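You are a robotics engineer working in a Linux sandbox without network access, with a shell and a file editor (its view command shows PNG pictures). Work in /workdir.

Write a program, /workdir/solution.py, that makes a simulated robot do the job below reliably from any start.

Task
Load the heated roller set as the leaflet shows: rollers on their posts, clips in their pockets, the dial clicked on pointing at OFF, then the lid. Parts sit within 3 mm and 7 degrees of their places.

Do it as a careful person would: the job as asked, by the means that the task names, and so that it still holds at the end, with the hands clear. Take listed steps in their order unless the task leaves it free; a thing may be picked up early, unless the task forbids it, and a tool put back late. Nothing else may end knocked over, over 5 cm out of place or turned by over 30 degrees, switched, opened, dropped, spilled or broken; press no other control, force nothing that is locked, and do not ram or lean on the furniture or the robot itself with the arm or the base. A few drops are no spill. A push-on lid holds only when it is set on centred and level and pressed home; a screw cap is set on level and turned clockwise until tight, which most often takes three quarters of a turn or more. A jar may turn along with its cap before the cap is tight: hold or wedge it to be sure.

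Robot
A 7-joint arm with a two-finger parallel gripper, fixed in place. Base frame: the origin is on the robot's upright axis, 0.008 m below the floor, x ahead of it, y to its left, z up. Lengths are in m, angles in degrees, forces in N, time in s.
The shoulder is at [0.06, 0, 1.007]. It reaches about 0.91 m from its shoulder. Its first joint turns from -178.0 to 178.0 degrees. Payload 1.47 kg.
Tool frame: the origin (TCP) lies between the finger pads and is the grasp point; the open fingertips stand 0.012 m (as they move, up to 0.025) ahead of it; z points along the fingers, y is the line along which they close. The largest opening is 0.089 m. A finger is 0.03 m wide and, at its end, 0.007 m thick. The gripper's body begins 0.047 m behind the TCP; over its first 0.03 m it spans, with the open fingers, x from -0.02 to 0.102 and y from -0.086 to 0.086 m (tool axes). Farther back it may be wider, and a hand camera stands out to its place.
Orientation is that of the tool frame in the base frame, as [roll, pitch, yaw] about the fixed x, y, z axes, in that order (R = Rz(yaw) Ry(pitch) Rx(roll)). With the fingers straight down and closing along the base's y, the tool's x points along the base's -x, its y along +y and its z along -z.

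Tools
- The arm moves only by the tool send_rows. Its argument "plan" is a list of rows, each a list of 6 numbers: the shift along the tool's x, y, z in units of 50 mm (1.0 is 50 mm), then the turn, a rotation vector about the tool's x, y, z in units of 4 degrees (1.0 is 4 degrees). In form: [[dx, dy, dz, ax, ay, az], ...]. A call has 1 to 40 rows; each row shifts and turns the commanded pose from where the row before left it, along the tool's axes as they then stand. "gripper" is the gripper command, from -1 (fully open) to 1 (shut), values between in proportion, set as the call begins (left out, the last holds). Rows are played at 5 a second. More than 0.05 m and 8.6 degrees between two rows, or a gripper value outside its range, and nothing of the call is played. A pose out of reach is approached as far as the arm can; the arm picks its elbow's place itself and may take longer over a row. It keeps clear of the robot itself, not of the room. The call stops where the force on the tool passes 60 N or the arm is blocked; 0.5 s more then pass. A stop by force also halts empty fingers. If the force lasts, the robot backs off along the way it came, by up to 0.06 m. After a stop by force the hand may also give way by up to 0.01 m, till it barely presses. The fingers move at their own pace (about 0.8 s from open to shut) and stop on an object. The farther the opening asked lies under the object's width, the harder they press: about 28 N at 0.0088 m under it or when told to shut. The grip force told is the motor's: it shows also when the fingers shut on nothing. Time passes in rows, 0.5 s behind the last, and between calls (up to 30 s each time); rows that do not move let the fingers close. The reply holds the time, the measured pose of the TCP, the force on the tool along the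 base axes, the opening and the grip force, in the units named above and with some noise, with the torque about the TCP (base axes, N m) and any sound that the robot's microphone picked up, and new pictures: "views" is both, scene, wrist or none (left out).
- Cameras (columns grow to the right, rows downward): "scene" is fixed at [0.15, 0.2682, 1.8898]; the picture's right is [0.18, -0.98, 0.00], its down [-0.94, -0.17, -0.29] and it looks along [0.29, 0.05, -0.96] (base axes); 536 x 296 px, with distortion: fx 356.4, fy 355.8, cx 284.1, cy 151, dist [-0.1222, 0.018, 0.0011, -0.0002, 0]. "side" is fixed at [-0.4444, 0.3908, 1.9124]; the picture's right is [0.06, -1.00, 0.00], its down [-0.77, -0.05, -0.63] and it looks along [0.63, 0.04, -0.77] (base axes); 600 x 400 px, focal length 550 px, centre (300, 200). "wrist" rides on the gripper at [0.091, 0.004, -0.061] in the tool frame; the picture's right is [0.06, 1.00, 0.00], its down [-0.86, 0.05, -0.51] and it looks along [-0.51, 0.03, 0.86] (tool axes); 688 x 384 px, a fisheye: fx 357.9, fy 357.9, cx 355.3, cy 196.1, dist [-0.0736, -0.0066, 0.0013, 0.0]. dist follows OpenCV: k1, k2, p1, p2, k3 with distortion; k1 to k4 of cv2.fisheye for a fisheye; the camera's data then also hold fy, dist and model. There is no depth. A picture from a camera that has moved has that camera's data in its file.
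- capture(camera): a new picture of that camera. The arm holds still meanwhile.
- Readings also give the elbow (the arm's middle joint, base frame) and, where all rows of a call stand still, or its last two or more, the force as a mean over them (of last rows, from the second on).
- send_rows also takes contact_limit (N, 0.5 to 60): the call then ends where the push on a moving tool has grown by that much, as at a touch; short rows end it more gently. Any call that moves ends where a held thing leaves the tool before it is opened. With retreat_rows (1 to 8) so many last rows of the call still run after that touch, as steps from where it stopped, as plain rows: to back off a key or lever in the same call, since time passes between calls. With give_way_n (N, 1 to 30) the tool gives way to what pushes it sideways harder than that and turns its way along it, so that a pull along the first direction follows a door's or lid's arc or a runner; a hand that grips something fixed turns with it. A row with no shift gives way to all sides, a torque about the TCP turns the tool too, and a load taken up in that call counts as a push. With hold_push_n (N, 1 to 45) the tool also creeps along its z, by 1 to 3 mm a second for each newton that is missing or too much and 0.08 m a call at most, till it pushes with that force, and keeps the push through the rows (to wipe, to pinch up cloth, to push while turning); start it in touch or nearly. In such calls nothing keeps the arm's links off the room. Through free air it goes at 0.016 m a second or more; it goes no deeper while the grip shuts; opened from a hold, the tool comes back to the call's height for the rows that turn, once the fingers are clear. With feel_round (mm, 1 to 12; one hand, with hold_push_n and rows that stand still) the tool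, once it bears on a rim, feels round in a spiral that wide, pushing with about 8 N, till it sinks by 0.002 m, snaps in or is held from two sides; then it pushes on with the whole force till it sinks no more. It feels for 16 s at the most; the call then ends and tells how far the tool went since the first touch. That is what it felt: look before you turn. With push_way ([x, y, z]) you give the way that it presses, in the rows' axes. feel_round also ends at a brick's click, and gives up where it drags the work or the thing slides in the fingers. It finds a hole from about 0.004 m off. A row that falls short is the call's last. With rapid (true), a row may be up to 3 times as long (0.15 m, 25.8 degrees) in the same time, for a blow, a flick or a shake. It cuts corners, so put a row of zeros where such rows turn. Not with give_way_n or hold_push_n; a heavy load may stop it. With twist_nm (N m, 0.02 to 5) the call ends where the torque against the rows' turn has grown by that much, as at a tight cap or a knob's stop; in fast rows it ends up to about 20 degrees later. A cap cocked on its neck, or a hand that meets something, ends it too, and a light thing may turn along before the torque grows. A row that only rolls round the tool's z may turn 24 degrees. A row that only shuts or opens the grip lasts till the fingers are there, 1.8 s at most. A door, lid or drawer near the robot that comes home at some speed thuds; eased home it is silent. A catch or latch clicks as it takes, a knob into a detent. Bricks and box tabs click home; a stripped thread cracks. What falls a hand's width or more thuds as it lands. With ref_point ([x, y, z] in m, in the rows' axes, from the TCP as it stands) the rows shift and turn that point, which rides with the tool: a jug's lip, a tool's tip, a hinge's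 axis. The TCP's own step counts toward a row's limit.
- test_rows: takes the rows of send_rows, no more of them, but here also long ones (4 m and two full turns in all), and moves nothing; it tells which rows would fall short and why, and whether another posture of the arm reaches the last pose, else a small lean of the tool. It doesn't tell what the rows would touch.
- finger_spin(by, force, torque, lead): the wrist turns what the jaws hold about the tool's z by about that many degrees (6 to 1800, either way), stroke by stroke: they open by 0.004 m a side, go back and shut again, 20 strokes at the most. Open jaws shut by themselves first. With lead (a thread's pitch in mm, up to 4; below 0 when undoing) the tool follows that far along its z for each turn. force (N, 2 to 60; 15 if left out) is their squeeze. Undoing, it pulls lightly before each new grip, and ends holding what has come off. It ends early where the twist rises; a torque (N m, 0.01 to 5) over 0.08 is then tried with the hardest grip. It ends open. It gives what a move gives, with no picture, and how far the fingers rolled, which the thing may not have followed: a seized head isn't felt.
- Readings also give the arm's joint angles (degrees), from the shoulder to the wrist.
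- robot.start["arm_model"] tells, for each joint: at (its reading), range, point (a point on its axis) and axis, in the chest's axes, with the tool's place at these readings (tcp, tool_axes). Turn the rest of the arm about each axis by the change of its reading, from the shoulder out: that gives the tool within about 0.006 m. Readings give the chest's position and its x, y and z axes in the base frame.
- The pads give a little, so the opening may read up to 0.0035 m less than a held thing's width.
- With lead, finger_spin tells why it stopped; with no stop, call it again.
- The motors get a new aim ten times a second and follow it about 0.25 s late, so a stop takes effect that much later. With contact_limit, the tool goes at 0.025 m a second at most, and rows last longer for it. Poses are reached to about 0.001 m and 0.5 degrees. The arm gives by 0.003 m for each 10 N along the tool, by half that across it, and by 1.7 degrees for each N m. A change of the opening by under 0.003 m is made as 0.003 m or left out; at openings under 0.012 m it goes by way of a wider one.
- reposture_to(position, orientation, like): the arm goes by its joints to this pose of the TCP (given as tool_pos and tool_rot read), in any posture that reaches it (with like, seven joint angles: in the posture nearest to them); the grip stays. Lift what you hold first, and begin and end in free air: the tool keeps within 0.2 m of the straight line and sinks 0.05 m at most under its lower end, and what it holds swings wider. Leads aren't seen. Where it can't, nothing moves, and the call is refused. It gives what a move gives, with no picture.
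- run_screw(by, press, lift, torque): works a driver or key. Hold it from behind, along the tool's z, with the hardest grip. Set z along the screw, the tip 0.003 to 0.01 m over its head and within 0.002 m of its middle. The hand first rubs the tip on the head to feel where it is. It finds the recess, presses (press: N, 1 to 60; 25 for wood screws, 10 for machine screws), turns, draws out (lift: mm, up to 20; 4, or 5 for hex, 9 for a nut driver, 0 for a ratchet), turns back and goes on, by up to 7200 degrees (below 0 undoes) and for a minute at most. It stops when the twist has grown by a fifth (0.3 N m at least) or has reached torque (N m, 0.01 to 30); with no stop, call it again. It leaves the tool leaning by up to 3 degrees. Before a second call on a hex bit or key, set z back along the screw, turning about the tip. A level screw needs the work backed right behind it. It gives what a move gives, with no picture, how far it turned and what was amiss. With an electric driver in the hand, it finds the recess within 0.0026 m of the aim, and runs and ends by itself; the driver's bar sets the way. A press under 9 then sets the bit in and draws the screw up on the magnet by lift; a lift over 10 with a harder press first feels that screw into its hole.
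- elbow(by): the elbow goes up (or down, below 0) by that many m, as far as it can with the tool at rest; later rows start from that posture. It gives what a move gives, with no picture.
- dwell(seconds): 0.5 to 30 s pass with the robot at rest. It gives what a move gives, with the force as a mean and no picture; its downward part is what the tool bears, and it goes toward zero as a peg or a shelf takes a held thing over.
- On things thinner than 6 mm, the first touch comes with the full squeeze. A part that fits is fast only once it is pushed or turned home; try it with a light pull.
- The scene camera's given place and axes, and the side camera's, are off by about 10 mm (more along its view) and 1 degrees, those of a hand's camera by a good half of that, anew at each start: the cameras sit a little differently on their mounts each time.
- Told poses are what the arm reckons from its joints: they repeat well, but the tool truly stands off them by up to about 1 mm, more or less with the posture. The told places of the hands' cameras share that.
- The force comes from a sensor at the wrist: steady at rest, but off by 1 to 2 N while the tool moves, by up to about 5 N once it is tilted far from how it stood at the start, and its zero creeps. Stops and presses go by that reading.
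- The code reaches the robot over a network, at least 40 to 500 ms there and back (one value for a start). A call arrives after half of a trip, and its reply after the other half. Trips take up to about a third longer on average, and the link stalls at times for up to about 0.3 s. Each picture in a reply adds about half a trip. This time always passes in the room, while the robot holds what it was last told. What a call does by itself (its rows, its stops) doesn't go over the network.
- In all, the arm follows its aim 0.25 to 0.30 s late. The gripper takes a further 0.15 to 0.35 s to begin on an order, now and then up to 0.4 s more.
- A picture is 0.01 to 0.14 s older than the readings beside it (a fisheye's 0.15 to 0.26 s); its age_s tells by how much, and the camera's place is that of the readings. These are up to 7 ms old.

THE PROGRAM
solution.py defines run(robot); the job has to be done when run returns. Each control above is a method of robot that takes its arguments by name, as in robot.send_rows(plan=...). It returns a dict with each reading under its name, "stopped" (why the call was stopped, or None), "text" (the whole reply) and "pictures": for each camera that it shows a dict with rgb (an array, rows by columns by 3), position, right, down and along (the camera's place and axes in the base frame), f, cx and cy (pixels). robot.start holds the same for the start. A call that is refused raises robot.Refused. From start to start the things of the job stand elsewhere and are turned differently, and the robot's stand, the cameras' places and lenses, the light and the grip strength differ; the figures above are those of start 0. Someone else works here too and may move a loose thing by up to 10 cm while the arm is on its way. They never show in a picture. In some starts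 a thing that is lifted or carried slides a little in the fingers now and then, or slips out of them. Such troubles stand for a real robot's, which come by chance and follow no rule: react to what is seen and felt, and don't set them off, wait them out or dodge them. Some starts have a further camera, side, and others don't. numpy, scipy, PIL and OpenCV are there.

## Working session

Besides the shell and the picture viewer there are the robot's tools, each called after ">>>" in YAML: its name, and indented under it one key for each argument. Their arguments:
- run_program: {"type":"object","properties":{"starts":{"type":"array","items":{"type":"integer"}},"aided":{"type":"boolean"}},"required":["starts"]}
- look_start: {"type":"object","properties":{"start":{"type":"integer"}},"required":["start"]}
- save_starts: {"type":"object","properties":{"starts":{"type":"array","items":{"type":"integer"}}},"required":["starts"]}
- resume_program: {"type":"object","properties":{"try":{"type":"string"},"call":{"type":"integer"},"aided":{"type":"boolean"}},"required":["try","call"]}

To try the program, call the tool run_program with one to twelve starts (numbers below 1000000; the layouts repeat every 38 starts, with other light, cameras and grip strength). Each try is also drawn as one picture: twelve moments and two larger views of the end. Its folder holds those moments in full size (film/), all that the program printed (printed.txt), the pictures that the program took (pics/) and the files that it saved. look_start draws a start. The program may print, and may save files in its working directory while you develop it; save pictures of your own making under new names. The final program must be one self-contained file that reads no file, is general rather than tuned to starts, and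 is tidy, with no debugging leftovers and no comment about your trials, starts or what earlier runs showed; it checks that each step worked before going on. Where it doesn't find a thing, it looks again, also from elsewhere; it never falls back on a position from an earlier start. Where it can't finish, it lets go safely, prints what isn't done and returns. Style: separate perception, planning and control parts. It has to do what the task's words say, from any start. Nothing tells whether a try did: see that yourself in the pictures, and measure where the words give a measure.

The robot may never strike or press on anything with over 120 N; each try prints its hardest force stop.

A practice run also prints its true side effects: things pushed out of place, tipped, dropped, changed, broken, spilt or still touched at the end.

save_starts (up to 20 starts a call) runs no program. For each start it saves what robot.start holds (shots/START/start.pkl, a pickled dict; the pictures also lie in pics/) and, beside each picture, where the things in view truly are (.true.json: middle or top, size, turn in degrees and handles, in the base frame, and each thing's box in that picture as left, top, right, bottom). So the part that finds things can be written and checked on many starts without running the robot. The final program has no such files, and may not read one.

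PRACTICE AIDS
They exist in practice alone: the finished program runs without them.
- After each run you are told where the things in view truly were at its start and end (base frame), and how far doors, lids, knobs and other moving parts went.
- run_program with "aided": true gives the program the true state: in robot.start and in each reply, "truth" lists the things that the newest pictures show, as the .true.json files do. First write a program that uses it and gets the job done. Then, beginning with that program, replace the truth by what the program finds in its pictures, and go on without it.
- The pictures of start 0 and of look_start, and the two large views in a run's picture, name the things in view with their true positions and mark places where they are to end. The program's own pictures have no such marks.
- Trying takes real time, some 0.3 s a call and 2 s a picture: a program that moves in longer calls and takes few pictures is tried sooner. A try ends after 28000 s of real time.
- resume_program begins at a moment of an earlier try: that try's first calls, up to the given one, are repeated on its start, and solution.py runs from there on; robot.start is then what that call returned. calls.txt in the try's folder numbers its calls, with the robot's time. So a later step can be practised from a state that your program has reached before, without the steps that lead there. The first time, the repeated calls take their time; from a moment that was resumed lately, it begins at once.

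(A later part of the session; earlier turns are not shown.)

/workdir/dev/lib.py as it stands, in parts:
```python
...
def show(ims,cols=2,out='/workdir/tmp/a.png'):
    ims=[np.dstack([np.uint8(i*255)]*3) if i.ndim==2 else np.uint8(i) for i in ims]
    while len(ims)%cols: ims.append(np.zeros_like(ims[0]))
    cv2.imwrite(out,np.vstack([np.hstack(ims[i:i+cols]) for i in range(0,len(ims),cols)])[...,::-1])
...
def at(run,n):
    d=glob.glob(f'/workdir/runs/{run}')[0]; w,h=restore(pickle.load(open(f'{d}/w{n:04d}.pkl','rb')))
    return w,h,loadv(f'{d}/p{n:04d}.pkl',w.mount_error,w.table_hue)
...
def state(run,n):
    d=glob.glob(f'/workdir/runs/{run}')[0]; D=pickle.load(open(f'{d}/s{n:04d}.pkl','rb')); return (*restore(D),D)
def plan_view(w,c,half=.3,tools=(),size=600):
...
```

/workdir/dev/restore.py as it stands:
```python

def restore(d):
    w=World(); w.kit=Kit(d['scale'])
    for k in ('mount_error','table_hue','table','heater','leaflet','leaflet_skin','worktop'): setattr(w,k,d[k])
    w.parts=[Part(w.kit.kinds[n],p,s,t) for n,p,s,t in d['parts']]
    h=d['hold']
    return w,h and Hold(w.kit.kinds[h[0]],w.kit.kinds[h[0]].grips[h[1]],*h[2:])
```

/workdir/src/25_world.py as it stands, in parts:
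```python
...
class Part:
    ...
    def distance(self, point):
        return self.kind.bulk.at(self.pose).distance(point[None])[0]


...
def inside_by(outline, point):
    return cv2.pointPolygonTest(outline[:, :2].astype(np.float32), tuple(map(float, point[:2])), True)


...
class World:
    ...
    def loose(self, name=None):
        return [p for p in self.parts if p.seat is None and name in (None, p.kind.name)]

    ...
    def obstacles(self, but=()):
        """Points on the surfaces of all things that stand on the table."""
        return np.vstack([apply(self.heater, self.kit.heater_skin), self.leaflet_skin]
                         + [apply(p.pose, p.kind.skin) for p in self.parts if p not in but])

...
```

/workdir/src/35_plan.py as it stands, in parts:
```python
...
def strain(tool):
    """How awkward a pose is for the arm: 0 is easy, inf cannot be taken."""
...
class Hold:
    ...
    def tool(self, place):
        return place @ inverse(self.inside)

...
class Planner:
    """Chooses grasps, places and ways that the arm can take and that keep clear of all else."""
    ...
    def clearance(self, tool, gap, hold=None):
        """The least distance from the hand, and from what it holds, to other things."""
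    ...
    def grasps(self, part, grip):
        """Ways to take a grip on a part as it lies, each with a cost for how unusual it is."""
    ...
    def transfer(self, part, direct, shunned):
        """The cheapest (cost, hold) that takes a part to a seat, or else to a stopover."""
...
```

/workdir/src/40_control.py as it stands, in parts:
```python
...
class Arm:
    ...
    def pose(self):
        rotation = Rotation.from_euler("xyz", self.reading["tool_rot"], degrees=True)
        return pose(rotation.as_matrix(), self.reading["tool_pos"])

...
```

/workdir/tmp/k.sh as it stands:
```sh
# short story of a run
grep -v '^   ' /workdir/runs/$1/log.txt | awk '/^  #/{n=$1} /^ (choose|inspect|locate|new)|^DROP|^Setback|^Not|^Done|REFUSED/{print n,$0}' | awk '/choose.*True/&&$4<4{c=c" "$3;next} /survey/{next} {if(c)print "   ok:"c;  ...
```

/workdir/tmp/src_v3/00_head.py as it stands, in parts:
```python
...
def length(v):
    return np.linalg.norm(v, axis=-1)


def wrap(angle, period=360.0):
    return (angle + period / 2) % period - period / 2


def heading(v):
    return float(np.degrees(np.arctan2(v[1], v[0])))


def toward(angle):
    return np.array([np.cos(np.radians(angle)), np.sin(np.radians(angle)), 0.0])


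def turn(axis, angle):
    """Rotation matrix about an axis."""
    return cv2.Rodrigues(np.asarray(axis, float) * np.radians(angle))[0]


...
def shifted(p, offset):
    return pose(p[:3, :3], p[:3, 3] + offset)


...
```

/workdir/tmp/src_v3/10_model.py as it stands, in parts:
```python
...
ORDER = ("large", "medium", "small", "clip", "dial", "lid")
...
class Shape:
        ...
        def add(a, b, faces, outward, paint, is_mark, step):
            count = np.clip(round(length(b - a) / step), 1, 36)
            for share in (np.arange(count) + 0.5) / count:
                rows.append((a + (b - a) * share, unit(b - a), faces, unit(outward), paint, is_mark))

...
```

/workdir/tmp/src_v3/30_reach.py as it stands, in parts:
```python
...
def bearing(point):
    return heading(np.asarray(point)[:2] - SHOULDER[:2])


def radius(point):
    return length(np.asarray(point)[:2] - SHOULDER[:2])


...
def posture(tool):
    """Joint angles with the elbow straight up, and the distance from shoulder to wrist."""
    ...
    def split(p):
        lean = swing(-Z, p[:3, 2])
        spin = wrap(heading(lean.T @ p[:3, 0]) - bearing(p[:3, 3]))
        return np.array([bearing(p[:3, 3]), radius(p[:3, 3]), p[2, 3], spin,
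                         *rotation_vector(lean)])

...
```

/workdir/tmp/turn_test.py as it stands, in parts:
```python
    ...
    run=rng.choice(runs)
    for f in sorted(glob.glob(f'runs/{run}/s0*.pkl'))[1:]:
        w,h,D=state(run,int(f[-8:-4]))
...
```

>>> run_program:
  starts: [142,143,144,145,146,147,148,149,150,151]

```text
start 142: the program ran to its end; ended at 730 s after 348 calls; force stops 0; side effects: none; picture: runs/026_start142/film.png
truly, at the start (base frame, m): roller heater middle [0.407, 0.392, 0.785], turned -36.0 degrees; large heated roller middle [0.641, 0.166, 0.772], turned -8.0 degrees; large heated roller middle [0.653, 0.415, 0.772], turned -40.0 degrees; large heated roller middle [0.54, 0.144, 0.772], turned -119.0 degrees; large heated roller middle [0.36, 0.68, 0.772], turned -80.0 degrees; medium heated roller middle [0.566, 0.219, 0.772], turned -80.0 degrees; medium heated roller middle [0.553, 0.296, 0.772], turned 93.0 degrees; medium heated roller middle [0.333, 0.604, 0.772], turned 51.0 degrees; medium heated roller middle [0.168, 0.473, 0.772], turned -143.0 degrees; small heated roller middle [0.255, 0.529, 0.772], turned -22.0 degrees; small heated roller middle [0.539, 0.464, 0.772], turned -154.0 degrees; small heated roller middle [0.367, 0.636, 0.772], turned -23.0 degrees; small heated roller middle [0.154, 0.521, 0.772], turned 27.0 degrees; white roller clip middle [0.048, 0.571, 0.759], turned 164.0 degrees; white roller clip middle [0.131, 0.606, 0.759], turned -11.0 degrees; white roller clip middle [0.242, 0.467, 0.759], turned -176.0 degrees
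truly, at the end (base frame, m): roller heater middle [0.407, 0.392, 0.785], turned -36.0 degrees; large heated roller middle [0.401, 0.475, 0.815], turned 72.0 degrees; large heated roller middle [0.36, 0.505, 0.815], turned -16.0 degrees; large heated roller middle [0.441, 0.446, 0.815], turned -125.0 degrees; large heated roller middle [0.482, 0.415, 0.815], turned -99.0 degrees; medium heated roller middle [0.454, 0.377, 0.815], turned -61.0 degrees; medium heated roller middle [0.372, 0.436, 0.815], turned 175.0 degrees; medium heated roller middle [0.332, 0.467, 0.815], turned 45.0 degrees; medium heated roller middle [0.414, 0.407, 0.815], turned -173.0 degrees; small heated roller middle [0.389, 0.373, 0.815], turned -43.0 degrees; small heated roller middle [0.347, 0.402, 0.815], turned -143.0 degrees; small heated roller middle [0.43, 0.343, 0.815], turned -44.0 degrees; small heated roller middle [0.306, 0.432, 0.815], turned 7.0 degrees; white roller clip middle [0.511, 0.361, 0.802], turned -36.0 degrees; white roller clip middle [0.492, 0.335, 0.802], turned 144.0 degrees; white roller clip middle [0.531, 0.388, 0.802], turned -36.0 degrees
survey [0.4065 0.3919 0.7411] -36.1 0.9568 18 []
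Done: the set is loaded and closed.
 cpu 19

start 143: the program ran to its end; ended at 760 s after 377 calls; force stops 0; side effects: none; picture: runs/026_start143/film.png
truly, at the start (base frame, m): roller heater middle [0.483, 0.215, 0.782], turned -139.0 degrees; large heated roller middle [0.484, 0.394, 0.768], turned -70.0 degrees; large heated roller middle [0.526, 0.055, 0.768], turned -30.0 degrees; large heated roller middle [0.599, 0.057, 0.768], turned -153.0 degrees; large heated roller middle [0.297, 0.531, 0.768], turned 149.0 degrees; medium heated roller middle [0.327, 0.378, 0.768], turned -130.0 degrees; medium heated roller middle [0.531, 0.003, 0.768], turned -98.0 degrees; medium heated roller middle [0.219, 0.326, 0.768], turned 150.0 degrees; medium heated roller middle [0.475, 0.011, 0.768], turned -180.0 degrees; small heated roller middle [0.286, 0.242, 0.768], turned 18.0 degrees; small heated roller middle [0.429, 0.015, 0.768], turned -62.0 degrees; small heated roller middle [0.681, 0.147, 0.768], turned -114.0 degrees; small heated roller middle [0.366, 0.444, 0.768], turned -80.0 degrees; white roller clip middle [0.143, 0.403, 0.755], turned -97.0 degrees; white roller clip middle [0.18, 0.435, 0.755], turned -72.0 degrees; white roller clip middle [0.29, 0.651, 0.755], turned -156.0 degrees
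truly, at the end (base frame, m): roller heater middle [0.483, 0.215, 0.782], turned -139.0 degrees; large heated roller middle [0.605, 0.237, 0.812], turned -164.0 degrees; large heated roller middle [0.567, 0.203, 0.812], turned 41.0 degrees; large heated roller middle [0.527, 0.169, 0.812], turned -142.0 degrees; large heated roller middle [0.489, 0.136, 0.812], turned 96.0 degrees; medium heated roller middle [0.496, 0.206, 0.812], turned 165.0 degrees; medium heated roller middle [0.457, 0.172, 0.812], turned -108.0 degrees; medium heated roller middle [0.574, 0.274, 0.812], turned 79.0 degrees; medium heated roller middle [0.535, 0.24, 0.812], turned 172.0 degrees; small heated roller middle [0.429, 0.204, 0.812], turned -31.0 degrees; small heated roller middle [0.545, 0.306, 0.812], turned -97.0 degrees; small heated roller middle [0.506, 0.272, 0.812], turned -88.0 degrees; small heated roller middle [0.467, 0.238, 0.812], turned -99.0 degrees; white roller clip middle [0.429, 0.12, 0.799], turned -139.0 degrees; white roller clip middle [0.451, 0.095, 0.799], turned -139.0 degrees; white roller clip middle [0.385, 0.169, 0.799], turned -139.0 degrees
Setback: the dial part does not lie as it seemed to
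Setback: the lid part does not show in its seat
Done: the set is loaded and closed.
 cpu 25

start 144: the program ran to its end; ended at 680 s after 368 calls; force stops 0; side effects: none; picture: runs/026_start144/film.png
truly, at the start (base frame, m): roller heater middle [0.405, 0.236, 0.785], turned 142.0 degrees; large heated roller middle [0.64, 0.073, 0.772], turned -48.0 degrees; large heated roller middle [0.485, 0.422, 0.772], turned -119.0 degrees; large heated roller middle [0.575, 0.138, 0.772], turned 172.0 degrees; large heated roller middle [0.584, 0.008, 0.772], turned 168.0 degrees; medium heated roller middle [0.211, 0.311, 0.772], turned 9.0 degrees; medium heated roller middle [0.608, 0.32, 0.772], turned -59.0 degrees; medium heated roller middle [0.282, 0.403, 0.772], turned 57.0 degrees; medium heated roller middle [0.367, 0.511, 0.772], turned 50.0 degrees; small heated roller middle [0.526, 0.077, 0.772], turned 10.0 degrees; small heated roller middle [0.633, 0.214, 0.772], turned 102.0 degrees; small heated roller middle [0.144, 0.326, 0.772], turned -166.0 degrees; small heated roller middle [0.194, 0.252, 0.772], turned 168.0 degrees; white roller clip middle [0.093, 0.382, 0.759], turned 144.0 degrees; white roller clip middle [0.079, 0.451, 0.759], turned -51.0 degrees; white roller clip middle [0.239, 0.569, 0.759], turned -22.0 degrees
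truly, at the end (base frame, m): roller heater middle [0.405, 0.236, 0.785], turned 142.0 degrees; large heated roller middle [0.328, 0.215, 0.815], turned -21.0 degrees; large heated roller middle [0.409, 0.152, 0.815], turned -142.0 degrees; large heated roller middle [0.448, 0.121, 0.815], turned 165.0 degrees; large heated roller middle [0.368, 0.184, 0.815], turned 174.0 degrees; medium heated roller middle [0.358, 0.253, 0.815], turned -12.0 degrees; medium heated roller middle [0.399, 0.222, 0.815], turned -60.0 degrees; medium heated roller middle [0.438, 0.19, 0.815], turned 28.0 degrees; medium heated roller middle [0.479, 0.159, 0.815], turned 70.0 degrees; small heated roller middle [0.465, 0.224, 0.815], turned 33.0 degrees; small heated roller middle [0.385, 0.286, 0.815], turned 123.0 degrees; small heated roller middle [0.505, 0.192, 0.815], turned 141.0 degrees; small heated roller middle [0.424, 0.255, 0.815], turned 144.0 degrees; white roller clip middle [0.343, 0.321, 0.802], turned -39.0 degrees; white roller clip middle [0.323, 0.295, 0.802], turned 142.0 degrees; white roller clip middle [0.282, 0.244, 0.802], turned 142.0 degrees
survey [0.4044 0.235  0.7414] 141.9 0.9595 18 []
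Setback: the lid part does not lie as it seemed to
Done: the set is loaded and closed.
 cpu 21

start 145: the program ran to its end; ended at 1065 s after 519 calls; force stops 0; side effects: none; picture: runs/026_start145/film.png
truly, at the start (base frame, m): roller heater middle [0.566, 0.217, 0.787], turned -61.0 degrees; large heated roller middle [0.459, 0.354, 0.773], turned 127.0 degrees; large heated roller middle [0.718, -0.002, 0.773], turned -154.0 degrees; large heated roller middle [0.676, 0.046, 0.773], turned 140.0 degrees; large heated roller middle [0.527, 0.002, 0.773], turned 6.0 degrees; medium heated roller middle [0.583, -0.071, 0.773], turned -29.0 degrees; medium heated roller middle [0.368, 0.279, 0.773], turned 144.0 degrees; medium heated roller middle [0.536, 0.398, 0.773], turned -68.0 degrees; medium heated roller middle [0.296, 0.339, 0.773], turned -49.0 degrees; small heated roller middle [0.412, 0.364, 0.773], turned 153.0 degrees; small heated roller middle [0.74, 0.104, 0.773], turned 0.0 degrees; small heated roller middle [0.596, -0.026, 0.773], turned -60.0 degrees; small heated roller middle [0.46, 0.126, 0.773], turned -97.0 degrees; white roller clip middle [0.271, 0.439, 0.761], turned -125.0 degrees; white roller clip middle [0.374, 0.571, 0.761], turned -174.0 degrees; white roller clip middle [0.367, 0.474, 0.761], turned -55.0 degrees
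truly, at the end (base frame, m): roller heater middle [0.566, 0.217, 0.787], turned -61.0 degrees; large heated roller middle [0.618, 0.25, 0.816], turned 154.0 degrees; large heated roller middle [0.594, 0.293, 0.816], turned -126.0 degrees; large heated roller middle [0.643, 0.207, 0.816], turned 153.0 degrees; large heated roller middle [0.57, 0.337, 0.816], turned 86.0 degrees; medium heated roller middle [0.553, 0.272, 0.816], turned -60.0 degrees; medium heated roller middle [0.529, 0.315, 0.816], turned 140.0 degrees; medium heated roller middle [0.577, 0.228, 0.816], turned -130.0 degrees; medium heated roller middle [0.602, 0.184, 0.816], turned -82.0 degrees; small heated roller middle [0.565, 0.164, 0.816], turned 121.0 degrees; small heated roller middle [0.541, 0.208, 0.816], turned -169.0 degrees; small heated roller middle [0.518, 0.251, 0.816], turned -30.0 degrees; small heated roller middle [0.493, 0.295, 0.816], turned -48.0 degrees; white roller clip middle [0.645, 0.148, 0.803], turned 119.0 degrees; white roller clip middle [0.674, 0.163, 0.803], turned -61.0 degrees; white roller clip middle [0.617, 0.131, 0.803], turned 119.0 degrees
Setback: the part slipped out of the fingers
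Setback: the part slipped out of the fingers
Done: the set is loaded and closed.
 cpu 41

start 146: the program ran to its end; ended at 609 s after 346 calls; force stops 0; side effects: none; picture: runs/026_start146/film.png
truly, at the start (base frame, m): roller heater middle [0.44, 0.253, 0.795], turned -143.0 degrees; large heated roller middle [0.373, 0.417, 0.78], turned -138.0 degrees; large heated roller middle [0.231, 0.357, 0.78], turned -76.0 degrees; large heated roller middle [0.664, 0.169, 0.78], turned 96.0 degrees; large heated roller middle [0.515, 0.035, 0.78], turned 24.0 degrees; medium heated roller middle [0.42, 0.465, 0.78], turned 77.0 degrees; medium heated roller middle [0.292, 0.373, 0.78], turned 69.0 degrees; medium heated roller middle [0.611, 0.053, 0.78], turned 128.0 degrees; medium heated roller middle [0.679, 0.093, 0.78], turned 144.0 degrees; small heated roller middle [0.459, 0.573, 0.78], turned -176.0 degrees; small heated roller middle [0.544, 0.144, 0.78], turned -71.0 degrees; small heated roller middle [0.629, 0.139, 0.78], turned -155.0 degrees; small heated roller middle [0.252, 0.316, 0.78], turned -43.0 degrees; white roller clip middle [0.205, 0.444, 0.767], turned 53.0 degrees; white roller clip middle [0.15, 0.514, 0.767], turned 146.0 degrees; white roller clip middle [0.34, 0.51, 0.767], turned -48.0 degrees
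truly, at the end (base frame, m): roller heater middle [0.44, 0.253, 0.795], turned -143.0 degrees; large heated roller middle [0.57, 0.266, 0.826], turned -161.0 degrees; large heated roller middle [0.483, 0.201, 0.826], turned -131.0 degrees; large heated roller middle [0.441, 0.169, 0.826], turned 102.0 degrees; large heated roller middle [0.527, 0.234, 0.826], turned 46.0 degrees; medium heated roller middle [0.453, 0.242, 0.826], turned 24.0 degrees; medium heated roller middle [0.539, 0.307, 0.826], turned 22.0 degrees; medium heated roller middle [0.496, 0.275, 0.826], turned 118.0 degrees; medium heated roller middle [0.409, 0.21, 0.826], turned 135.0 degrees; small heated roller middle [0.512, 0.344, 0.826], turned 161.0 degrees; small heated roller middle [0.383, 0.245, 0.826], turned -4.0 degrees; small heated roller middle [0.469, 0.311, 0.826], turned -132.0 degrees; small heated roller middle [0.425, 0.278, 0.826], turned -64.0 degrees; white roller clip middle [0.398, 0.129, 0.813], turned 38.0 degrees; white roller clip middle [0.377, 0.158, 0.813], turned 37.0 degrees; white roller clip middle [0.356, 0.186, 0.813], turned -143.0 degrees
survey [0.4396 0.2529 0.7486] -143.2 1.0195 18 []
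Done: the set is loaded and closed.
 cpu 18

start 147: the program ran to its end; ended at 760 s after 378 calls; force stops 0; side effects: none; picture: runs/026_start147/film.png
truly, at the start (base frame, m): roller heater middle [0.549, -0.02, 0.776], turned -85.0 degrees; large heated roller middle [0.618, -0.208, 0.762], turned -65.0 degrees; large heated roller middle [0.704, -0.273, 0.762], turned 60.0 degrees; large heated roller middle [0.77, -0.155, 0.762], turned -126.0 degrees; large heated roller middle [0.473, -0.222, 0.762], turned -111.0 degrees; medium heated roller middle [0.41, 0.053, 0.762], turned -168.0 degrees; medium heated roller middle [0.687, 0.077, 0.762], turned -144.0 degrees; medium heated roller middle [0.505, -0.278, 0.762], turned 122.0 degrees; medium heated roller middle [0.557, 0.196, 0.762], turned 129.0 degrees; small heated roller middle [0.654, 0.252, 0.762], turned -70.0 degrees; small heated roller middle [0.47, 0.244, 0.762], turned -68.0 degrees; small heated roller middle [0.445, 0.155, 0.762], turned -76.0 degrees; small heated roller middle [0.585, -0.291, 0.762], turned 123.0 degrees; white roller clip middle [0.39, 0.298, 0.75], turned 160.0 degrees; white roller clip middle [0.486, 0.337, 0.75], turned -91.0 degrees; white roller clip middle [0.582, 0.347, 0.75], turned -40.0 degrees
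truly, at the end (base frame, m): roller heater middle [0.549, -0.02, 0.776], turned -85.0 degrees; large heated roller middle [0.603, 0.089, 0.805], turned -1.0 degrees; large heated roller middle [0.615, -0.062, 0.805], turned 122.0 degrees; large heated roller middle [0.607, 0.039, 0.805], turned -107.0 degrees; large heated roller middle [0.611, -0.011, 0.805], turned -121.0 degrees; medium heated roller middle [0.56, 0.036, 0.805], turned -172.0 degrees; medium heated roller middle [0.555, 0.086, 0.805], turned -140.0 degrees; medium heated roller middle [0.564, -0.016, 0.805], turned 152.0 degrees; medium heated roller middle [0.568, -0.066, 0.805], turned 102.0 degrees; small heated roller middle [0.522, -0.019, 0.805], turned -96.0 degrees; small heated roller middle [0.514, 0.083, 0.805], turned -88.0 degrees; small heated roller middle [0.525, -0.069, 0.805], turned -102.0 degrees; small heated roller middle [0.517, 0.032, 0.805], turned -148.0 degrees; white roller clip middle [0.593, -0.119, 0.793], turned 94.0 degrees; white roller clip middle [0.561, -0.12, 0.793], turned 95.0 degrees; white roller clip middle [0.528, -0.123, 0.793], turned -85.0 degrees
Setback: no clip part was found that the hand can take
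Setback: no clip part was found that the hand can take
Not done: 1 x clip, 1 x dial, 1 x lid, the dial's click
 cpu 49

start 148: the program ran to its end; ended at 680 s after 360 calls; force stops 0; side effects: none; picture: runs/026_start148/film.png
truly, at the start (base frame, m): roller heater middle [0.439, 0.041, 0.783], turned 82.0 degrees; large heated roller middle [0.614, 0.223, 0.77], turned -172.0 degrees; large heated roller middle [0.359, 0.244, 0.77], turned -149.0 degrees; large heated roller middle [0.536, -0.133, 0.77], turned -102.0 degrees; large heated roller middle [0.507, -0.234, 0.77], turned 26.0 degrees; medium heated roller middle [0.387, -0.129, 0.77], turned 176.0 degrees; medium heated roller middle [0.467, 0.336, 0.77], turned 161.0 degrees; medium heated roller middle [0.433, -0.321, 0.77], turned -111.0 degrees; medium heated roller middle [0.654, -0.152, 0.77], turned -57.0 degrees; small heated roller middle [0.392, -0.193, 0.77], turned 75.0 degrees; small heated roller middle [0.292, 0.128, 0.77], turned -38.0 degrees; small heated roller middle [0.448, 0.255, 0.77], turned 53.0 degrees; small heated roller middle [0.393, 0.296, 0.77], turned -51.0 degrees; white roller clip middle [0.323, 0.42, 0.757], turned 17.0 degrees; white roller clip middle [0.268, 0.353, 0.757], turned -106.0 degrees; white roller clip middle [0.314, 0.299, 0.757], turned -95.0 degrees
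truly, at the end (base frame, m): roller heater middle [0.438, 0.041, 0.783], turned 82.0 degrees; large heated roller middle [0.377, 0.046, 0.811], turned 177.0 degrees; large heated roller middle [0.37, -0.003, 0.811], turned -147.0 degrees; large heated roller middle [0.384, 0.094, 0.811], turned -50.0 degrees; large heated roller middle [0.363, -0.052, 0.811], turned 88.0 degrees; medium heated roller middle [0.416, -0.01, 0.811], turned -115.0 degrees; medium heated roller middle [0.424, 0.039, 0.811], turned 129.0 degrees; medium heated roller middle [0.409, -0.059, 0.811], turned -79.0 degrees; medium heated roller middle [0.43, 0.088, 0.811], turned -30.0 degrees; small heated roller middle [0.464, 0.034, 0.811], turned 111.0 degrees; small heated roller middle [0.456, -0.016, 0.811], turned -76.0 degrees; small heated roller middle [0.45, -0.064, 0.811], turned 12.0 degrees; small heated roller middle [0.47, 0.082, 0.811], turned -85.0 degrees; white roller clip middle [0.417, 0.143, 0.799], turned 82.0 degrees; white roller clip middle [0.448, 0.138, 0.799], turned -98.0 degrees; white roller clip middle [0.48, 0.135, 0.799], turned -98.0 degrees
survey [0.4386 0.0408 0.7395] 82.0 0.931 18 []
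Done: the set is loaded and closed.
 cpu 19

start 149: the program ran to its end; ended at 956 s after 446 calls; force stops 0; side effects: none; picture: runs/026_start149/film.png
truly, at the start (base frame, m): roller heater middle [0.471, 0.319, 0.78], turned -112.0 degrees; large heated roller middle [0.292, 0.406, 0.767], turned -26.0 degrees; large heated roller middle [0.405, 0.616, 0.767], turned -45.0 degrees; large heated roller middle [0.624, 0.013, 0.767], turned 141.0 degrees; large heated roller middle [0.191, 0.391, 0.767], turned 87.0 degrees; medium heated roller middle [0.566, 0.095, 0.767], turned 56.0 degrees; medium heated roller middle [0.593, 0.202, 0.767], turned 154.0 degrees; medium heated roller middle [0.23, 0.445, 0.767], turned -43.0 degrees; medium heated roller middle [0.625, 0.104, 0.767], turned 89.0 degrees; small heated roller middle [0.66, 0.271, 0.767], turned -6.0 degrees; small heated roller middle [0.754, 0.309, 0.767], turned 32.0 degrees; small heated roller middle [0.309, 0.499, 0.767], turned 155.0 degrees; small heated roller middle [0.265, 0.37, 0.767], turned 64.0 degrees; white roller clip middle [0.073, 0.528, 0.754], turned -96.0 degrees; white roller clip middle [0.091, 0.6, 0.754], turned -50.0 degrees; white roller clip middle [0.243, 0.522, 0.754], turned -135.0 degrees
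truly, at the end (base frame, m): roller heater middle [0.471, 0.319, 0.78], turned -112.0 degrees; large heated roller middle [0.549, 0.346, 0.81], turned -47.0 degrees; large heated roller middle [0.512, 0.252, 0.81], turned -78.0 degrees; large heated roller middle [0.568, 0.393, 0.81], turned 178.0 degrees; large heated roller middle [0.531, 0.3, 0.81], turned 50.0 degrees; medium heated roller middle [0.505, 0.364, 0.81], turned 54.0 degrees; medium heated roller middle [0.487, 0.317, 0.81], turned 154.0 degrees; medium heated roller middle [0.524, 0.41, 0.81], turned -95.0 degrees; medium heated roller middle [0.468, 0.271, 0.81], turned 87.0 degrees; small heated roller middle [0.429, 0.286, 0.81], turned -12.0 degrees; small heated roller middle [0.485, 0.426, 0.81], turned 12.0 degrees; small heated roller middle [0.447, 0.333, 0.81], turned 104.0 degrees; small heated roller middle [0.467, 0.379, 0.81], turned 19.0 degrees; white roller clip middle [0.497, 0.201, 0.797], turned -112.0 degrees; white roller clip middle [0.436, 0.224, 0.797], turned -112.0 degrees; white roller clip middle [0.467, 0.213, 0.797], turned -112.0 degrees
survey [0.4704 0.3198 0.7373] -112.0 0.9508 17 ['dial']
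Setback: some parts have not shown yet
Done: the set is loaded and closed.
 cpu 35

start 150: the program ran to its end; ended at 656 s after 338 calls; force stops 0; side effects: none; picture: runs/026_start150/film.png
truly, at the start (base frame, m): roller heater middle [0.354, 0.332, 0.782], turned -50.0 degrees; large heated roller middle [0.048, 0.389, 0.768], turned -59.0 degrees; large heated roller middle [0.547, 0.08, 0.768], turned -20.0 degrees; large heated roller middle [0.449, 0.141, 0.768], turned 107.0 degrees; large heated roller middle [0.666, 0.377, 0.768], turned -51.0 degrees; medium heated roller middle [0.561, 0.396, 0.768], turned 133.0 degrees; medium heated roller middle [0.275, 0.522, 0.768], turned -38.0 degrees; medium heated roller middle [0.198, 0.589, 0.768], turned -42.0 degrees; medium heated roller middle [0.585, 0.212, 0.768], turned -64.0 degrees; small heated roller middle [0.14, 0.352, 0.768], turned 141.0 degrees; small heated roller middle [0.194, 0.441, 0.768], turned 154.0 degrees; small heated roller middle [0.601, 0.252, 0.768], turned 22.0 degrees; small heated roller middle [0.165, 0.301, 0.768], turned 37.0 degrees; white roller clip middle [0.089, 0.464, 0.755], turned -25.0 degrees; white roller clip middle [0.021, 0.576, 0.755], turned -128.0 degrees; white roller clip middle [0.098, 0.563, 0.755], turned -21.0 degrees
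truly, at the end (base frame, m): roller heater middle [0.354, 0.332, 0.782], turned -50.0 degrees; large heated roller middle [0.402, 0.377, 0.813], turned -64.0 degrees; large heated roller middle [0.368, 0.418, 0.813], turned 19.0 degrees; large heated roller middle [0.334, 0.459, 0.813], turned 161.0 degrees; large heated roller middle [0.436, 0.336, 0.813], turned -40.0 degrees; medium heated roller middle [0.364, 0.345, 0.813], turned 141.0 degrees; medium heated roller middle [0.296, 0.427, 0.813], turned -59.0 degrees; medium heated roller middle [0.397, 0.304, 0.813], turned -75.0 degrees; medium heated roller middle [0.33, 0.386, 0.813], turned -49.0 degrees; small heated roller middle [0.364, 0.276, 0.813], turned 106.0 degrees; small heated roller middle [0.296, 0.358, 0.813], turned 131.0 degrees; small heated roller middle [0.33, 0.317, 0.813], turned 44.0 degrees; small heated roller middle [0.262, 0.398, 0.813], turned 29.0 degrees; white roller clip middle [0.478, 0.296, 0.8], turned 129.0 degrees; white roller clip middle [0.424, 0.253, 0.8], turned 130.0 degrees; white roller clip middle [0.45, 0.275, 0.8], turned 130.0 degrees
survey [0.3543 0.3334 0.735 ] -50.4 1.0026 18 []
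Done: the set is loaded and closed.
 cpu 18

start 151: the program ran to its end; ended at 842 s after 437 calls; force stops 0; side effects: none; picture: runs/026_start151/film.png
truly, at the start (base frame, m): roller heater middle [0.341, 0.423, 0.785], turned -42.0 degrees; large heated roller middle [0.183, 0.55, 0.771], turned -39.0 degrees; large heated roller middle [0.078, 0.503, 0.771], turned -121.0 degrees; large heated roller middle [0.436, 0.218, 0.771], turned 49.0 degrees; large heated roller middle [0.228, 0.577, 0.771], turned 158.0 degrees; medium heated roller middle [0.533, 0.36, 0.771], turned 163.0 degrees; medium heated roller middle [0.512, 0.246, 0.771], turned 29.0 degrees; medium heated roller middle [0.111, 0.457, 0.771], turned -109.0 degrees; medium heated roller middle [0.581, 0.274, 0.771], turned -87.0 degrees; small heated roller middle [0.167, 0.658, 0.771], turned 174.0 degrees; small heated roller middle [0.469, 0.183, 0.771], turned -82.0 degrees; small heated roller middle [0.536, 0.297, 0.771], turned 119.0 degrees; small heated roller middle [0.16, 0.478, 0.771], turned -118.0 degrees; white roller clip middle [-0.07, 0.607, 0.758], turned 81.0 degrees; white roller clip middle [0.125, 0.609, 0.758], turned 48.0 degrees; white roller clip middle [0.133, 0.716, 0.758], turned -31.0 degrees
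truly, at the end (base frame, m): roller heater middle [0.341, 0.423, 0.785], turned -42.0 degrees; large heated roller middle [0.422, 0.439, 0.816], turned -65.0 degrees; large heated roller middle [0.304, 0.546, 0.816], turned -119.0 degrees; large heated roller middle [0.383, 0.475, 0.816], turned 162.0 degrees; large heated roller middle [0.343, 0.511, 0.816], turned -140.0 degrees; medium heated roller middle [0.349, 0.438, 0.816], turned -136.0 degrees; medium heated roller middle [0.388, 0.402, 0.816], turned 50.0 degrees; medium heated roller middle [0.271, 0.509, 0.816], turned -112.0 degrees; medium heated roller middle [0.31, 0.474, 0.816], turned -38.0 degrees; small heated roller middle [0.241, 0.476, 0.816], turned 161.0 degrees; small heated roller middle [0.359, 0.369, 0.816], turned -49.0 degrees; small heated roller middle [0.281, 0.441, 0.816], turned 150.0 degrees; small heated roller middle [0.319, 0.405, 0.816], turned 161.0 degrees; white roller clip middle [0.399, 0.33, 0.803], turned -42.0 degrees; white roller clip middle [0.445, 0.38, 0.803], turned -42.0 degrees; white roller clip middle [0.469, 0.405, 0.803], turned 138.0 degrees
Setback: the part slipped out of the fingers
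Setback: the part slipped out of the fingers
Done: the set is loaded and closed.
 cpu 39
```

```bash
cd /workdir; sh tmp/k.sh 026_start147 14; grep "^ part" runs/026_start147/log.txt | grep -E "clip|dial"; for s in 143 144 149 145 151; do echo == $s; sh tmp/k.sh 026_start$s 30; done
```

```text
#274 no clip part was found that hand can take
#277 inspect [0.8203 0.2275 0.7525] 0.13
#285 locate clip [0.82 0.23 0.75] [0. 0. 1.] 0.86
#285 no clip part was found that hand can take
#288 inspect [0.8183 0.2274 0.7525] 0.13
#296 locate clip [0.82 0.23 0.75] [ 0. -0. 1.] 0.9
#298 no clip part was found that hand can take
#300 inspect [0.8185 0.2275 0.7525] 0.13
#308 locate clip [0.82 0.23 0.75] [ 0. -0. 1.] 0.87
#308 no clip part was found that hand can take
#311 inspect [0.8182 0.2272 0.7525] 0.13
#319 locate clip [0.82 0.23 0.75] [-0.02 0. 1. ] 0.88
#321 no clip part was found that hand can take
#323 inspect [0.8183 0.227 0.7525] 0.13
 part clip [0.5814 0.3485 0.7499] 0.63 True
 part clip [0.3883 0.2989 0.7499] 0.44 True
 part clip [0.4852 0.3386 0.7499] 0.54 True
 part dial [0.5423 0.4841 0.7396] 0.68 True
 part clip [0.8203 0.2275 0.7499] 0.79 True
== 143
#314 dial part does not lie as it seemed to
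 ok: dial lid
#362 lid part does not show in its seat
#376 locate lid [0.5 0.2 0.83] [-0. -0. 1.] 0.7
#377 Done: set is loaded and closed.
== 144
#345 choose lid 6.28 [0.85 0.03 0.79] True
#348 new lid [ 0.84 -0.04 0.79] 0.86
#348 lid part does not lie as it seemed to
#353 choose lid 4.52 [ 0.84 -0.04 0.79] True
#368 Done: set is loaded and closed.
== 149
#25 some parts have not shown yet
#28 inspect [0.4704 0.3198 0.8073] 0.13
#36 locate dial [0.37 0.3 0.79] [-0.08 0.49 0.87] 0.47
#39 inspect [0.4968 0.386 0.8 ] 0.13
#48 locate dial [0. 0. 0.01] [0. 0. 1.] 0.0
#48 inspect [0.4435 0.2537 0.8 ] 0.13
#58 locate dial [0.39 0.29 0.79] [0.01 0.98 0.2 ] 0.33
#58 inspect [0.2443 0.5218 0.7573] 0.07
#66 locate dial [0. 0. 0.01] [0. 0. 1.] 0.0
#77 inspect [0.0941 0.6004 0.7573] 0.07
#85 locate dial [0. 0. 0.01] [0. 0. 1.] 0.0
#85 inspect [-0.002 0.5976 0.7573] 0.07
#95 locate dial [-0.01 0.6 0.75] [0.05 0.03 1. ] 0.8
 ok: large large large large medium medium medium medium small small small small clip clip
#364 new dial [-0.01 0.6 0.74] 0.58
 ok: dial
#416 choose lid 3.66 [0.84 0.04 0.78] False
 ok: lid
#446 Done: set is loaded and closed.
== 145
#124 inspect [ 0.5822 -0.0717 0.7631] 0.13
#132 locate medium [ 0.54 -0.03 0.76] [-0.01 1. -0. ] 0.9
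 ok: medium medium
#166 choose medium 7.2 [ 0.54 -0.03 0.76] False
 ok: medium small
#209 inspect [0.7386 0.1043 0.7631] 0.13
#217 locate small [0.77 0.13 0.75] [ 0. 1. -0.01] 0.97
 ok: small small small
#268 choose small 22.75 [0.77 0.13 0.75] False
#280 inspect [0.7099 0.0544 0.7631] 0.13
#288 locate small [0. 0. 0.03] [0. 0. 1.] 0.0
#291 inspect [0.5998 0.1559 0.805 ] 0.13
#300 locate small [0. 0. 0.03] [0. 0. 1.] 0.0
#300 inspect [ 0.5477 -0.022 0.7631] 0.07
#310 locate small [ 0.54 -0.02 0.75] [-0. 1. -0.] 1.01
#310 choose small 7.4 [ 0.54 -0.02 0.75] False
 ok: small clip clip
#374 inspect [0.3716 0.5705 0.7631] 0.13
#382 locate clip [0.35 0.69 0.76] [-0.45 0.23 -0.86] 0.46
#385 inspect [0.3513 0.697 0.7631] 0.07
#394 locate clip [0.35 0.7 0.75] [-0. 1. -0.07] 0.97
 ok: clip clip
#434 choose clip 8.76 [0.35 0.7 0.75] False
 ok: clip dial
#502 choose lid 6.01 [ 0.82 -0.16 0.79] True
#519 Done: set is loaded and closed.
== 151
#248 inspect [0.1244 0.607 0.7593] 0.13
#256 locate clip [0.13 0.59 0.76] [-0. 0. 1.] 0.7
 ok: clip clip
#282 fingers met something on their way down to clip part
#285 inspect [0.1275 0.5929 0.7593] 0.13
#293 locate clip [0.13 0.59 0.75] [ 0.01 1. -0.07] 0.9
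#293 choose clip 5.19 [0.13 0.71 0.76] True
#312 choose clip 22.39 [0.13 0.59 0.75] False
#324 inspect [0.1399 0.5945 0.7593] 0.13
#332 locate clip [0.17 0.65 0.75] [ 0. 1. -0.07] 0.91
#334 choose clip 8.95 [0.17 0.65 0.75] False
 ok: clip dial lid
#420 new lid [0.72 0.16 0.79] 0.89
 ok: lid
#437 Done: set is loaded and closed.
```

```bash
cd /workdir && cat > tmp/t.py <<'E'
exec(open('dev/lib.py').read())
w,h,D=state('026_start147',285); p=w.loose('clip')[0]; print(p.pose,radius(p.middle),bearing(p.middle),heading(p.pose[:3,0]))
print(w.leaflet-(0,0,w.table))
a=plan_view(w,p.middle,.3,[],384)
ims=[at('026_start147',n)[2].rgb for n in (277,281,283)]
ims.append(np.pad(a,((0,0),(0,688-384),(0,0))))
show(ims)
P=Planner(w,p.kind,p)
for gi,g in enumerate(p.kind.grips):
    for c,hold in P.grasps(p,g):
        t=hold.tool(p.pose)
        if abs(hold.inside[0,3]-0)<1 and strain(t)<np.inf or 0: print(gi,round(c,2),t[:3,2],round(posture(t)[1],3),round(strain(t),2),round(strain(shifted(t,.06*Z)),2),round(P.clearance(t,g.width+.007),4))
E
python tmp/t.py | head -70
```

```text
Traceback (most recent call last):
  File "/workdir/tmp/t.py", line 2, in <module>
    w,h,D=state('026_start147',285); p=w.loose('clip')[0]; print(p.pose,radius(p.middle),bearing(p.middle),heading(p.pose[:3,0]))
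                                       ~~~~~~~~~~~~~~~^^^
IndexError: list index out of range
```

View /workdir/tmp/a.png

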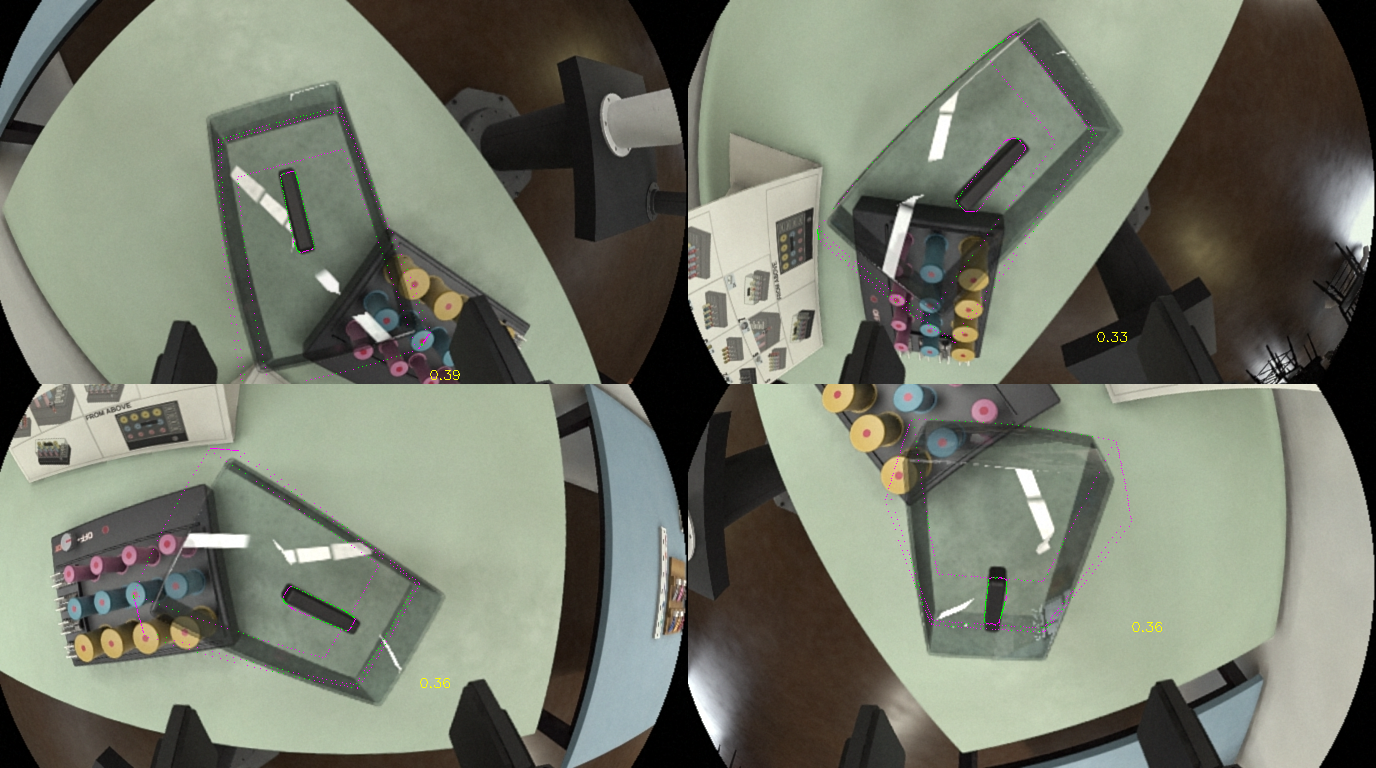

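```bash
cd /workdir && ls runs/026_start147/s02[5-7]*; sed -i "s/state('026_start147',285); p=w.loose('clip')\[0\]/state('026_start147',int(sorted(glob.glob('runs\/026_start147\/s026*'))[-1][-8:-4])); p=max(w.loose('clip'),key=lambda p:p.middle[0])/" tmp/t.py && python tmp/t.py | head -70
```

```text
runs/026_start147/s0255.pkl
runs/026_start147/s0261.pkl
runs/026_start147/s0274.pkl
[[-0.756 -0.655  0.     0.82 ]
 [ 0.655 -0.756  0.     0.228]
 [ 0.     0.     1.     0.732]
 [ 0.     0.     0.     1.   ]] 0.7936553301122564 16.658034501840294 139.11766899026406
[[ 0.774  0.165  0.   ]
 [ 0.774  0.165  0.003]
 [ 0.912  0.187  0.256]
 [ 0.914  0.188  0.256]
 [ 0.953  0.194  0.   ]
 [ 0.837 -0.233  0.   ]
 [ 0.837 -0.233  0.003]
 [ 0.975 -0.211  0.256]
 [ 0.977 -0.211  0.256]
 [ 1.016 -0.204  0.   ]]
1 2.27 [ 0.327  0.378 -0.866] 0.621 1.04 1.09 -0.0174
1 2.9 [ 0.327  0.378 -0.866] 0.626 1.56 1.41 -0.0187
1 3.62 [ 0.327  0.378 -0.866] 0.616 0.87 1.03 -0.0198
1 3.65 [ 0.327  0.378 -0.866] 0.629 1.91 1.78 -0.0179
1 2.27 [ 0.327  0.378 -0.866] 0.621 0.39 0.27 -0.0174
1 3.62 [ 0.327  0.378 -0.866] 0.616 0.29 0.28 -0.0198
1 2.9 [ 0.327  0.378 -0.866] 0.626 0.83 0.52 -0.0187
1 3.65 [ 0.327  0.378 -0.866] 0.629 1.13 0.84 -0.0179
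1 3.21 [ 0.421  0.486 -0.766] 0.606 0.41 0.37 -0.0195
1 3.57 [ 0.421  0.486 -0.766] 0.61 0.4 0.36 -0.0165
1 4.32 [ 0.421  0.486 -0.766] 0.612 0.39 0.36 -0.0191
1 4.23 [ 0.501  0.579 -0.643] 0.606 0.53 0.5 -0.0174
1 4.98 [ 0.501  0.579 -0.643] 0.607 0.53 0.49 -0.0189
2 2.0 [ 0.327  0.378 -0.866] 0.622 1.11 1.11 -0.0184
2 2.9 [ 0.327  0.378 -0.866] 0.625 1.53 1.42 -0.0195
2 2.9 [ 0.327  0.378 -0.866] 0.618 0.9 1.06 -0.0199
2 3.65 [ 0.327  0.378 -0.866] 0.628 1.88 1.79 -0.0175
2 4.03 [ 0.327  0.378 -0.866] 0.614 0.84 1.01 -0.0176
2 4.95 [ 0.421  0.486 -0.766] 0.609 0.51 0.54 -0.016
2 2.0 [ 0.327  0.378 -0.866] 0.622 0.44 0.27 -0.0184
2 2.9 [ 0.327  0.378 -0.866] 0.618 0.29 0.27 -0.0199
2 2.9 [ 0.327  0.378 -0.866] 0.625 0.79 0.52 -0.0195
2 4.03 [ 0.327  0.378 -0.866] 0.614 0.3 0.28 -0.0176
2 3.65 [ 0.327  0.378 -0.866] 0.628 1.09 0.84 -0.0175
2 2.67 [ 0.421  0.486 -0.766] 0.607 0.4 0.37 -0.0195
2 3.95 [ 0.421  0.486 -0.766] 0.603 0.41 0.38 -0.0185
2 3.57 [ 0.421  0.486 -0.766] 0.609 0.39 0.36 -0.0196
2 4.32 [ 0.421  0.486 -0.766] 0.611 0.39 0.36 -0.016
2 3.33 [ 0.501  0.579 -0.643] 0.603 0.54 0.5 -0.0198
2 4.23 [ 0.501  0.579 -0.643] 0.605 0.53 0.49 -0.018
2 4.98 [ 0.501  0.579 -0.643] 0.606 0.53 0.49 -0.0195
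```

View /workdir/tmp/a.png

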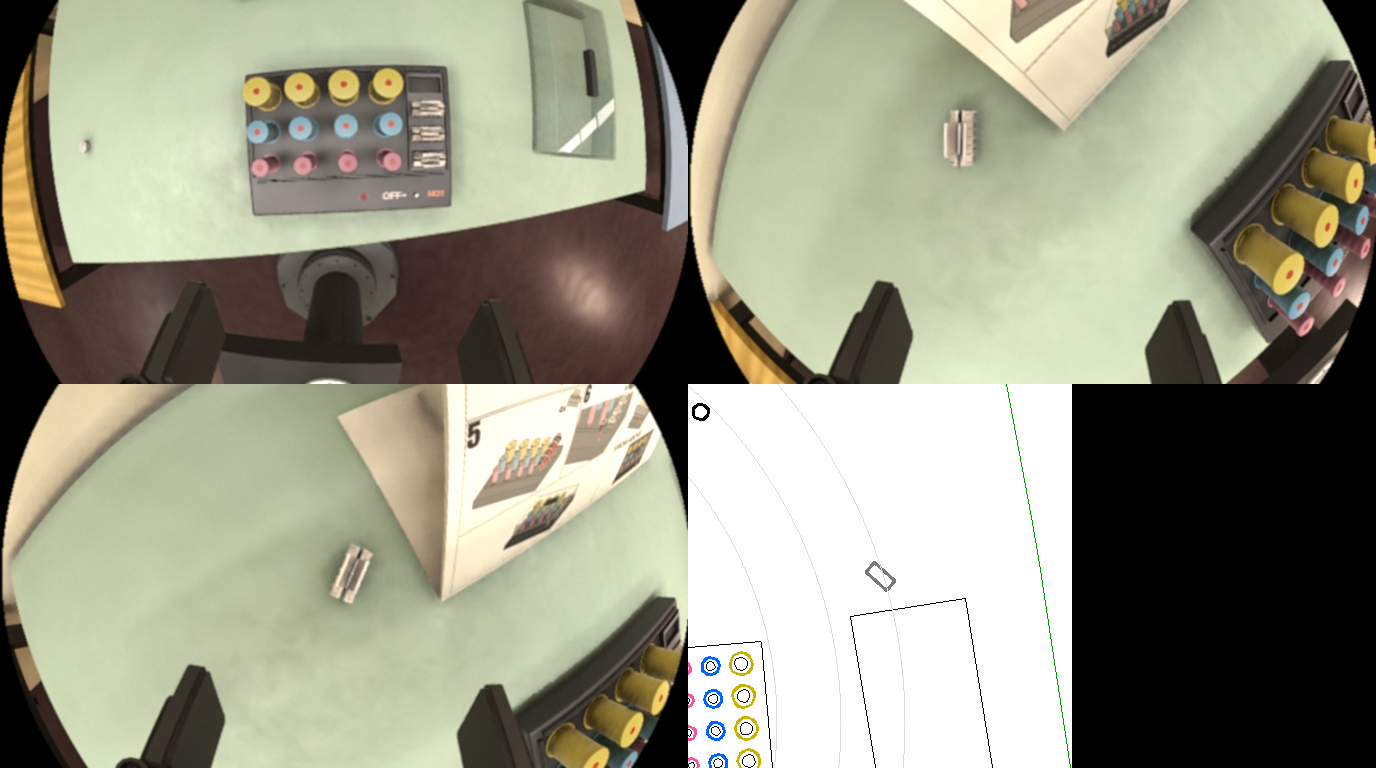

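```bash
cd /workdir && cat > tmp/far_test.py <<'E'
exec(open('dev/lib.py').read())
import collections
rng=np.random.default_rng(int(sys.argv[1])); kinds=sys.argv[2].split(','); reps=int(sys.argv[3]); shift=float(sys.argv[4]); C=collections.Counter(); seen=set()
for d in sorted(glob.glob('runs/02[0146-9]*')+glob.glob('runs/018*')+glob.glob('runs/03*')):
    fs=sorted(glob.glob(d+'/s0*.pkl'))
    if len(fs)<3 or d[9:] in seen: continue
    seen.add(d[9:]); w,h,D=state(d[5:],int(fs[1][-8:-4])); allp=list(w.parts)
    for p in allp:
        if p.kind.name not in kinds or radius(p.middle)<.68: continue
        base=p.pose.copy()
        others=[q for q in allp if ORDER.index(q.kind.name)>ORDER.index(p.kind.name)]
        for _ in range(reps):
            p.pose=pose(turn(Z,rng.uniform(0,360)),base[:3,3]+toward(rng.uniform(0,360))*shift)
            w.parts=others; pts=w.obstacles()
            if p.kind.bulk.at(p.pose).distance(pts).min()<.015 or min(inside_by(w.worktop,c) for c in np.vstack(p.bodies))<0: continue
            w.parts=others+[p]; P=Planner(w,p.kind,p)
            c,h=P.transfer(p,True,[]); r='direct'
            if not h: c,h=P.transfer(p,False,[]); r='stop%d'%[g is h.grip for g in p.kind.grips].index(True) if h else 'NONE'
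            C[p.kind.name,r]+=1
            if not h and len(sys.argv)>5: print(d[5:],p.kind.name,p.middle,'r',round(radius(p.middle),3),'yaw',round(wrap(heading(p.pose[:3,0])-bearing(p.middle),180)),'leaf',round(length(w.leaflet_skin-p.middle).min(),3))
        p.pose=base
print(sorted(C.items()))
E
time python tmp/far_test.py 0 clip,dial,lid 4 0.0 v & python tmp/far_test.py 1 clip,dial,lid 4 0.06 v > tmp/o1.txt; wait; cat tmp/o1.txt
```

```text
026_start147 clip [0.82  0.228 0.75 ] r 0.794 yaw 2 leaf 0.052
026_start147 clip [0.82  0.228 0.75 ] r 0.794 yaw 8 leaf 0.052
026_start147 clip [0.82  0.228 0.75 ] r 0.794 yaw -81 leaf 0.052
026_start147 clip [0.82  0.228 0.75 ] r 0.794 yaw 89 leaf 0.052
[(('clip', 'NONE'), 4), (('clip', 'direct'), 63), (('clip', 'stop1'), 7), (('dial', 'direct'), 31), (('dial', 'stop1'), 1), (('lid', 'direct'), 99), (('lid', 'stop0'), 4), (('lid', 'stop1'), 38)]
018_start80 lid [ 0.936 -0.04   0.789] r 0.877 yaw 43 leaf 0.303
018_start89 lid [ 0.949 -0.056  0.79 ] r 0.89 yaw -67 leaf 0.296
020_start0 lid [0.891 0.14  0.797] r 0.843 yaw 48 leaf 0.25
020_start0 lid [0.904 0.139 0.797] r 0.855 yaw 87 leaf 0.258
020_start0 lid [0.92  0.132 0.797] r 0.87 yaw -72 leaf 0.272
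020_start13 lid [ 0.941 -0.076  0.79 ] r 0.884 yaw 80 leaf 0.308
020_start51 lid [ 0.948 -0.056  0.789] r 0.89 yaw 31 leaf 0.293
021_start128 lid [0.897 0.225 0.783] r 0.867 yaw 23 leaf 0.277
024_start137 lid [ 0.945 -0.014  0.779] r 0.885 yaw -59 leaf 0.333
026_start147 clip [0.869 0.262 0.75 ] r 0.851 yaw -53 leaf 0.078
[(('clip', 'NONE'), 1), (('clip', 'direct'), 61), (('clip', 'stop0'), 1), (('clip', 'stop1'), 5), (('clip', 'stop2'), 3), (('dial', 'direct'), 30), (('dial', 'stop1'), 2), (('lid', 'NONE'), 9), (('lid', 'direct'), 81), (('lid', 'stop1'), 22)]
real	0m50.216s
user	0m49.369s
sys	0m0.156s
```

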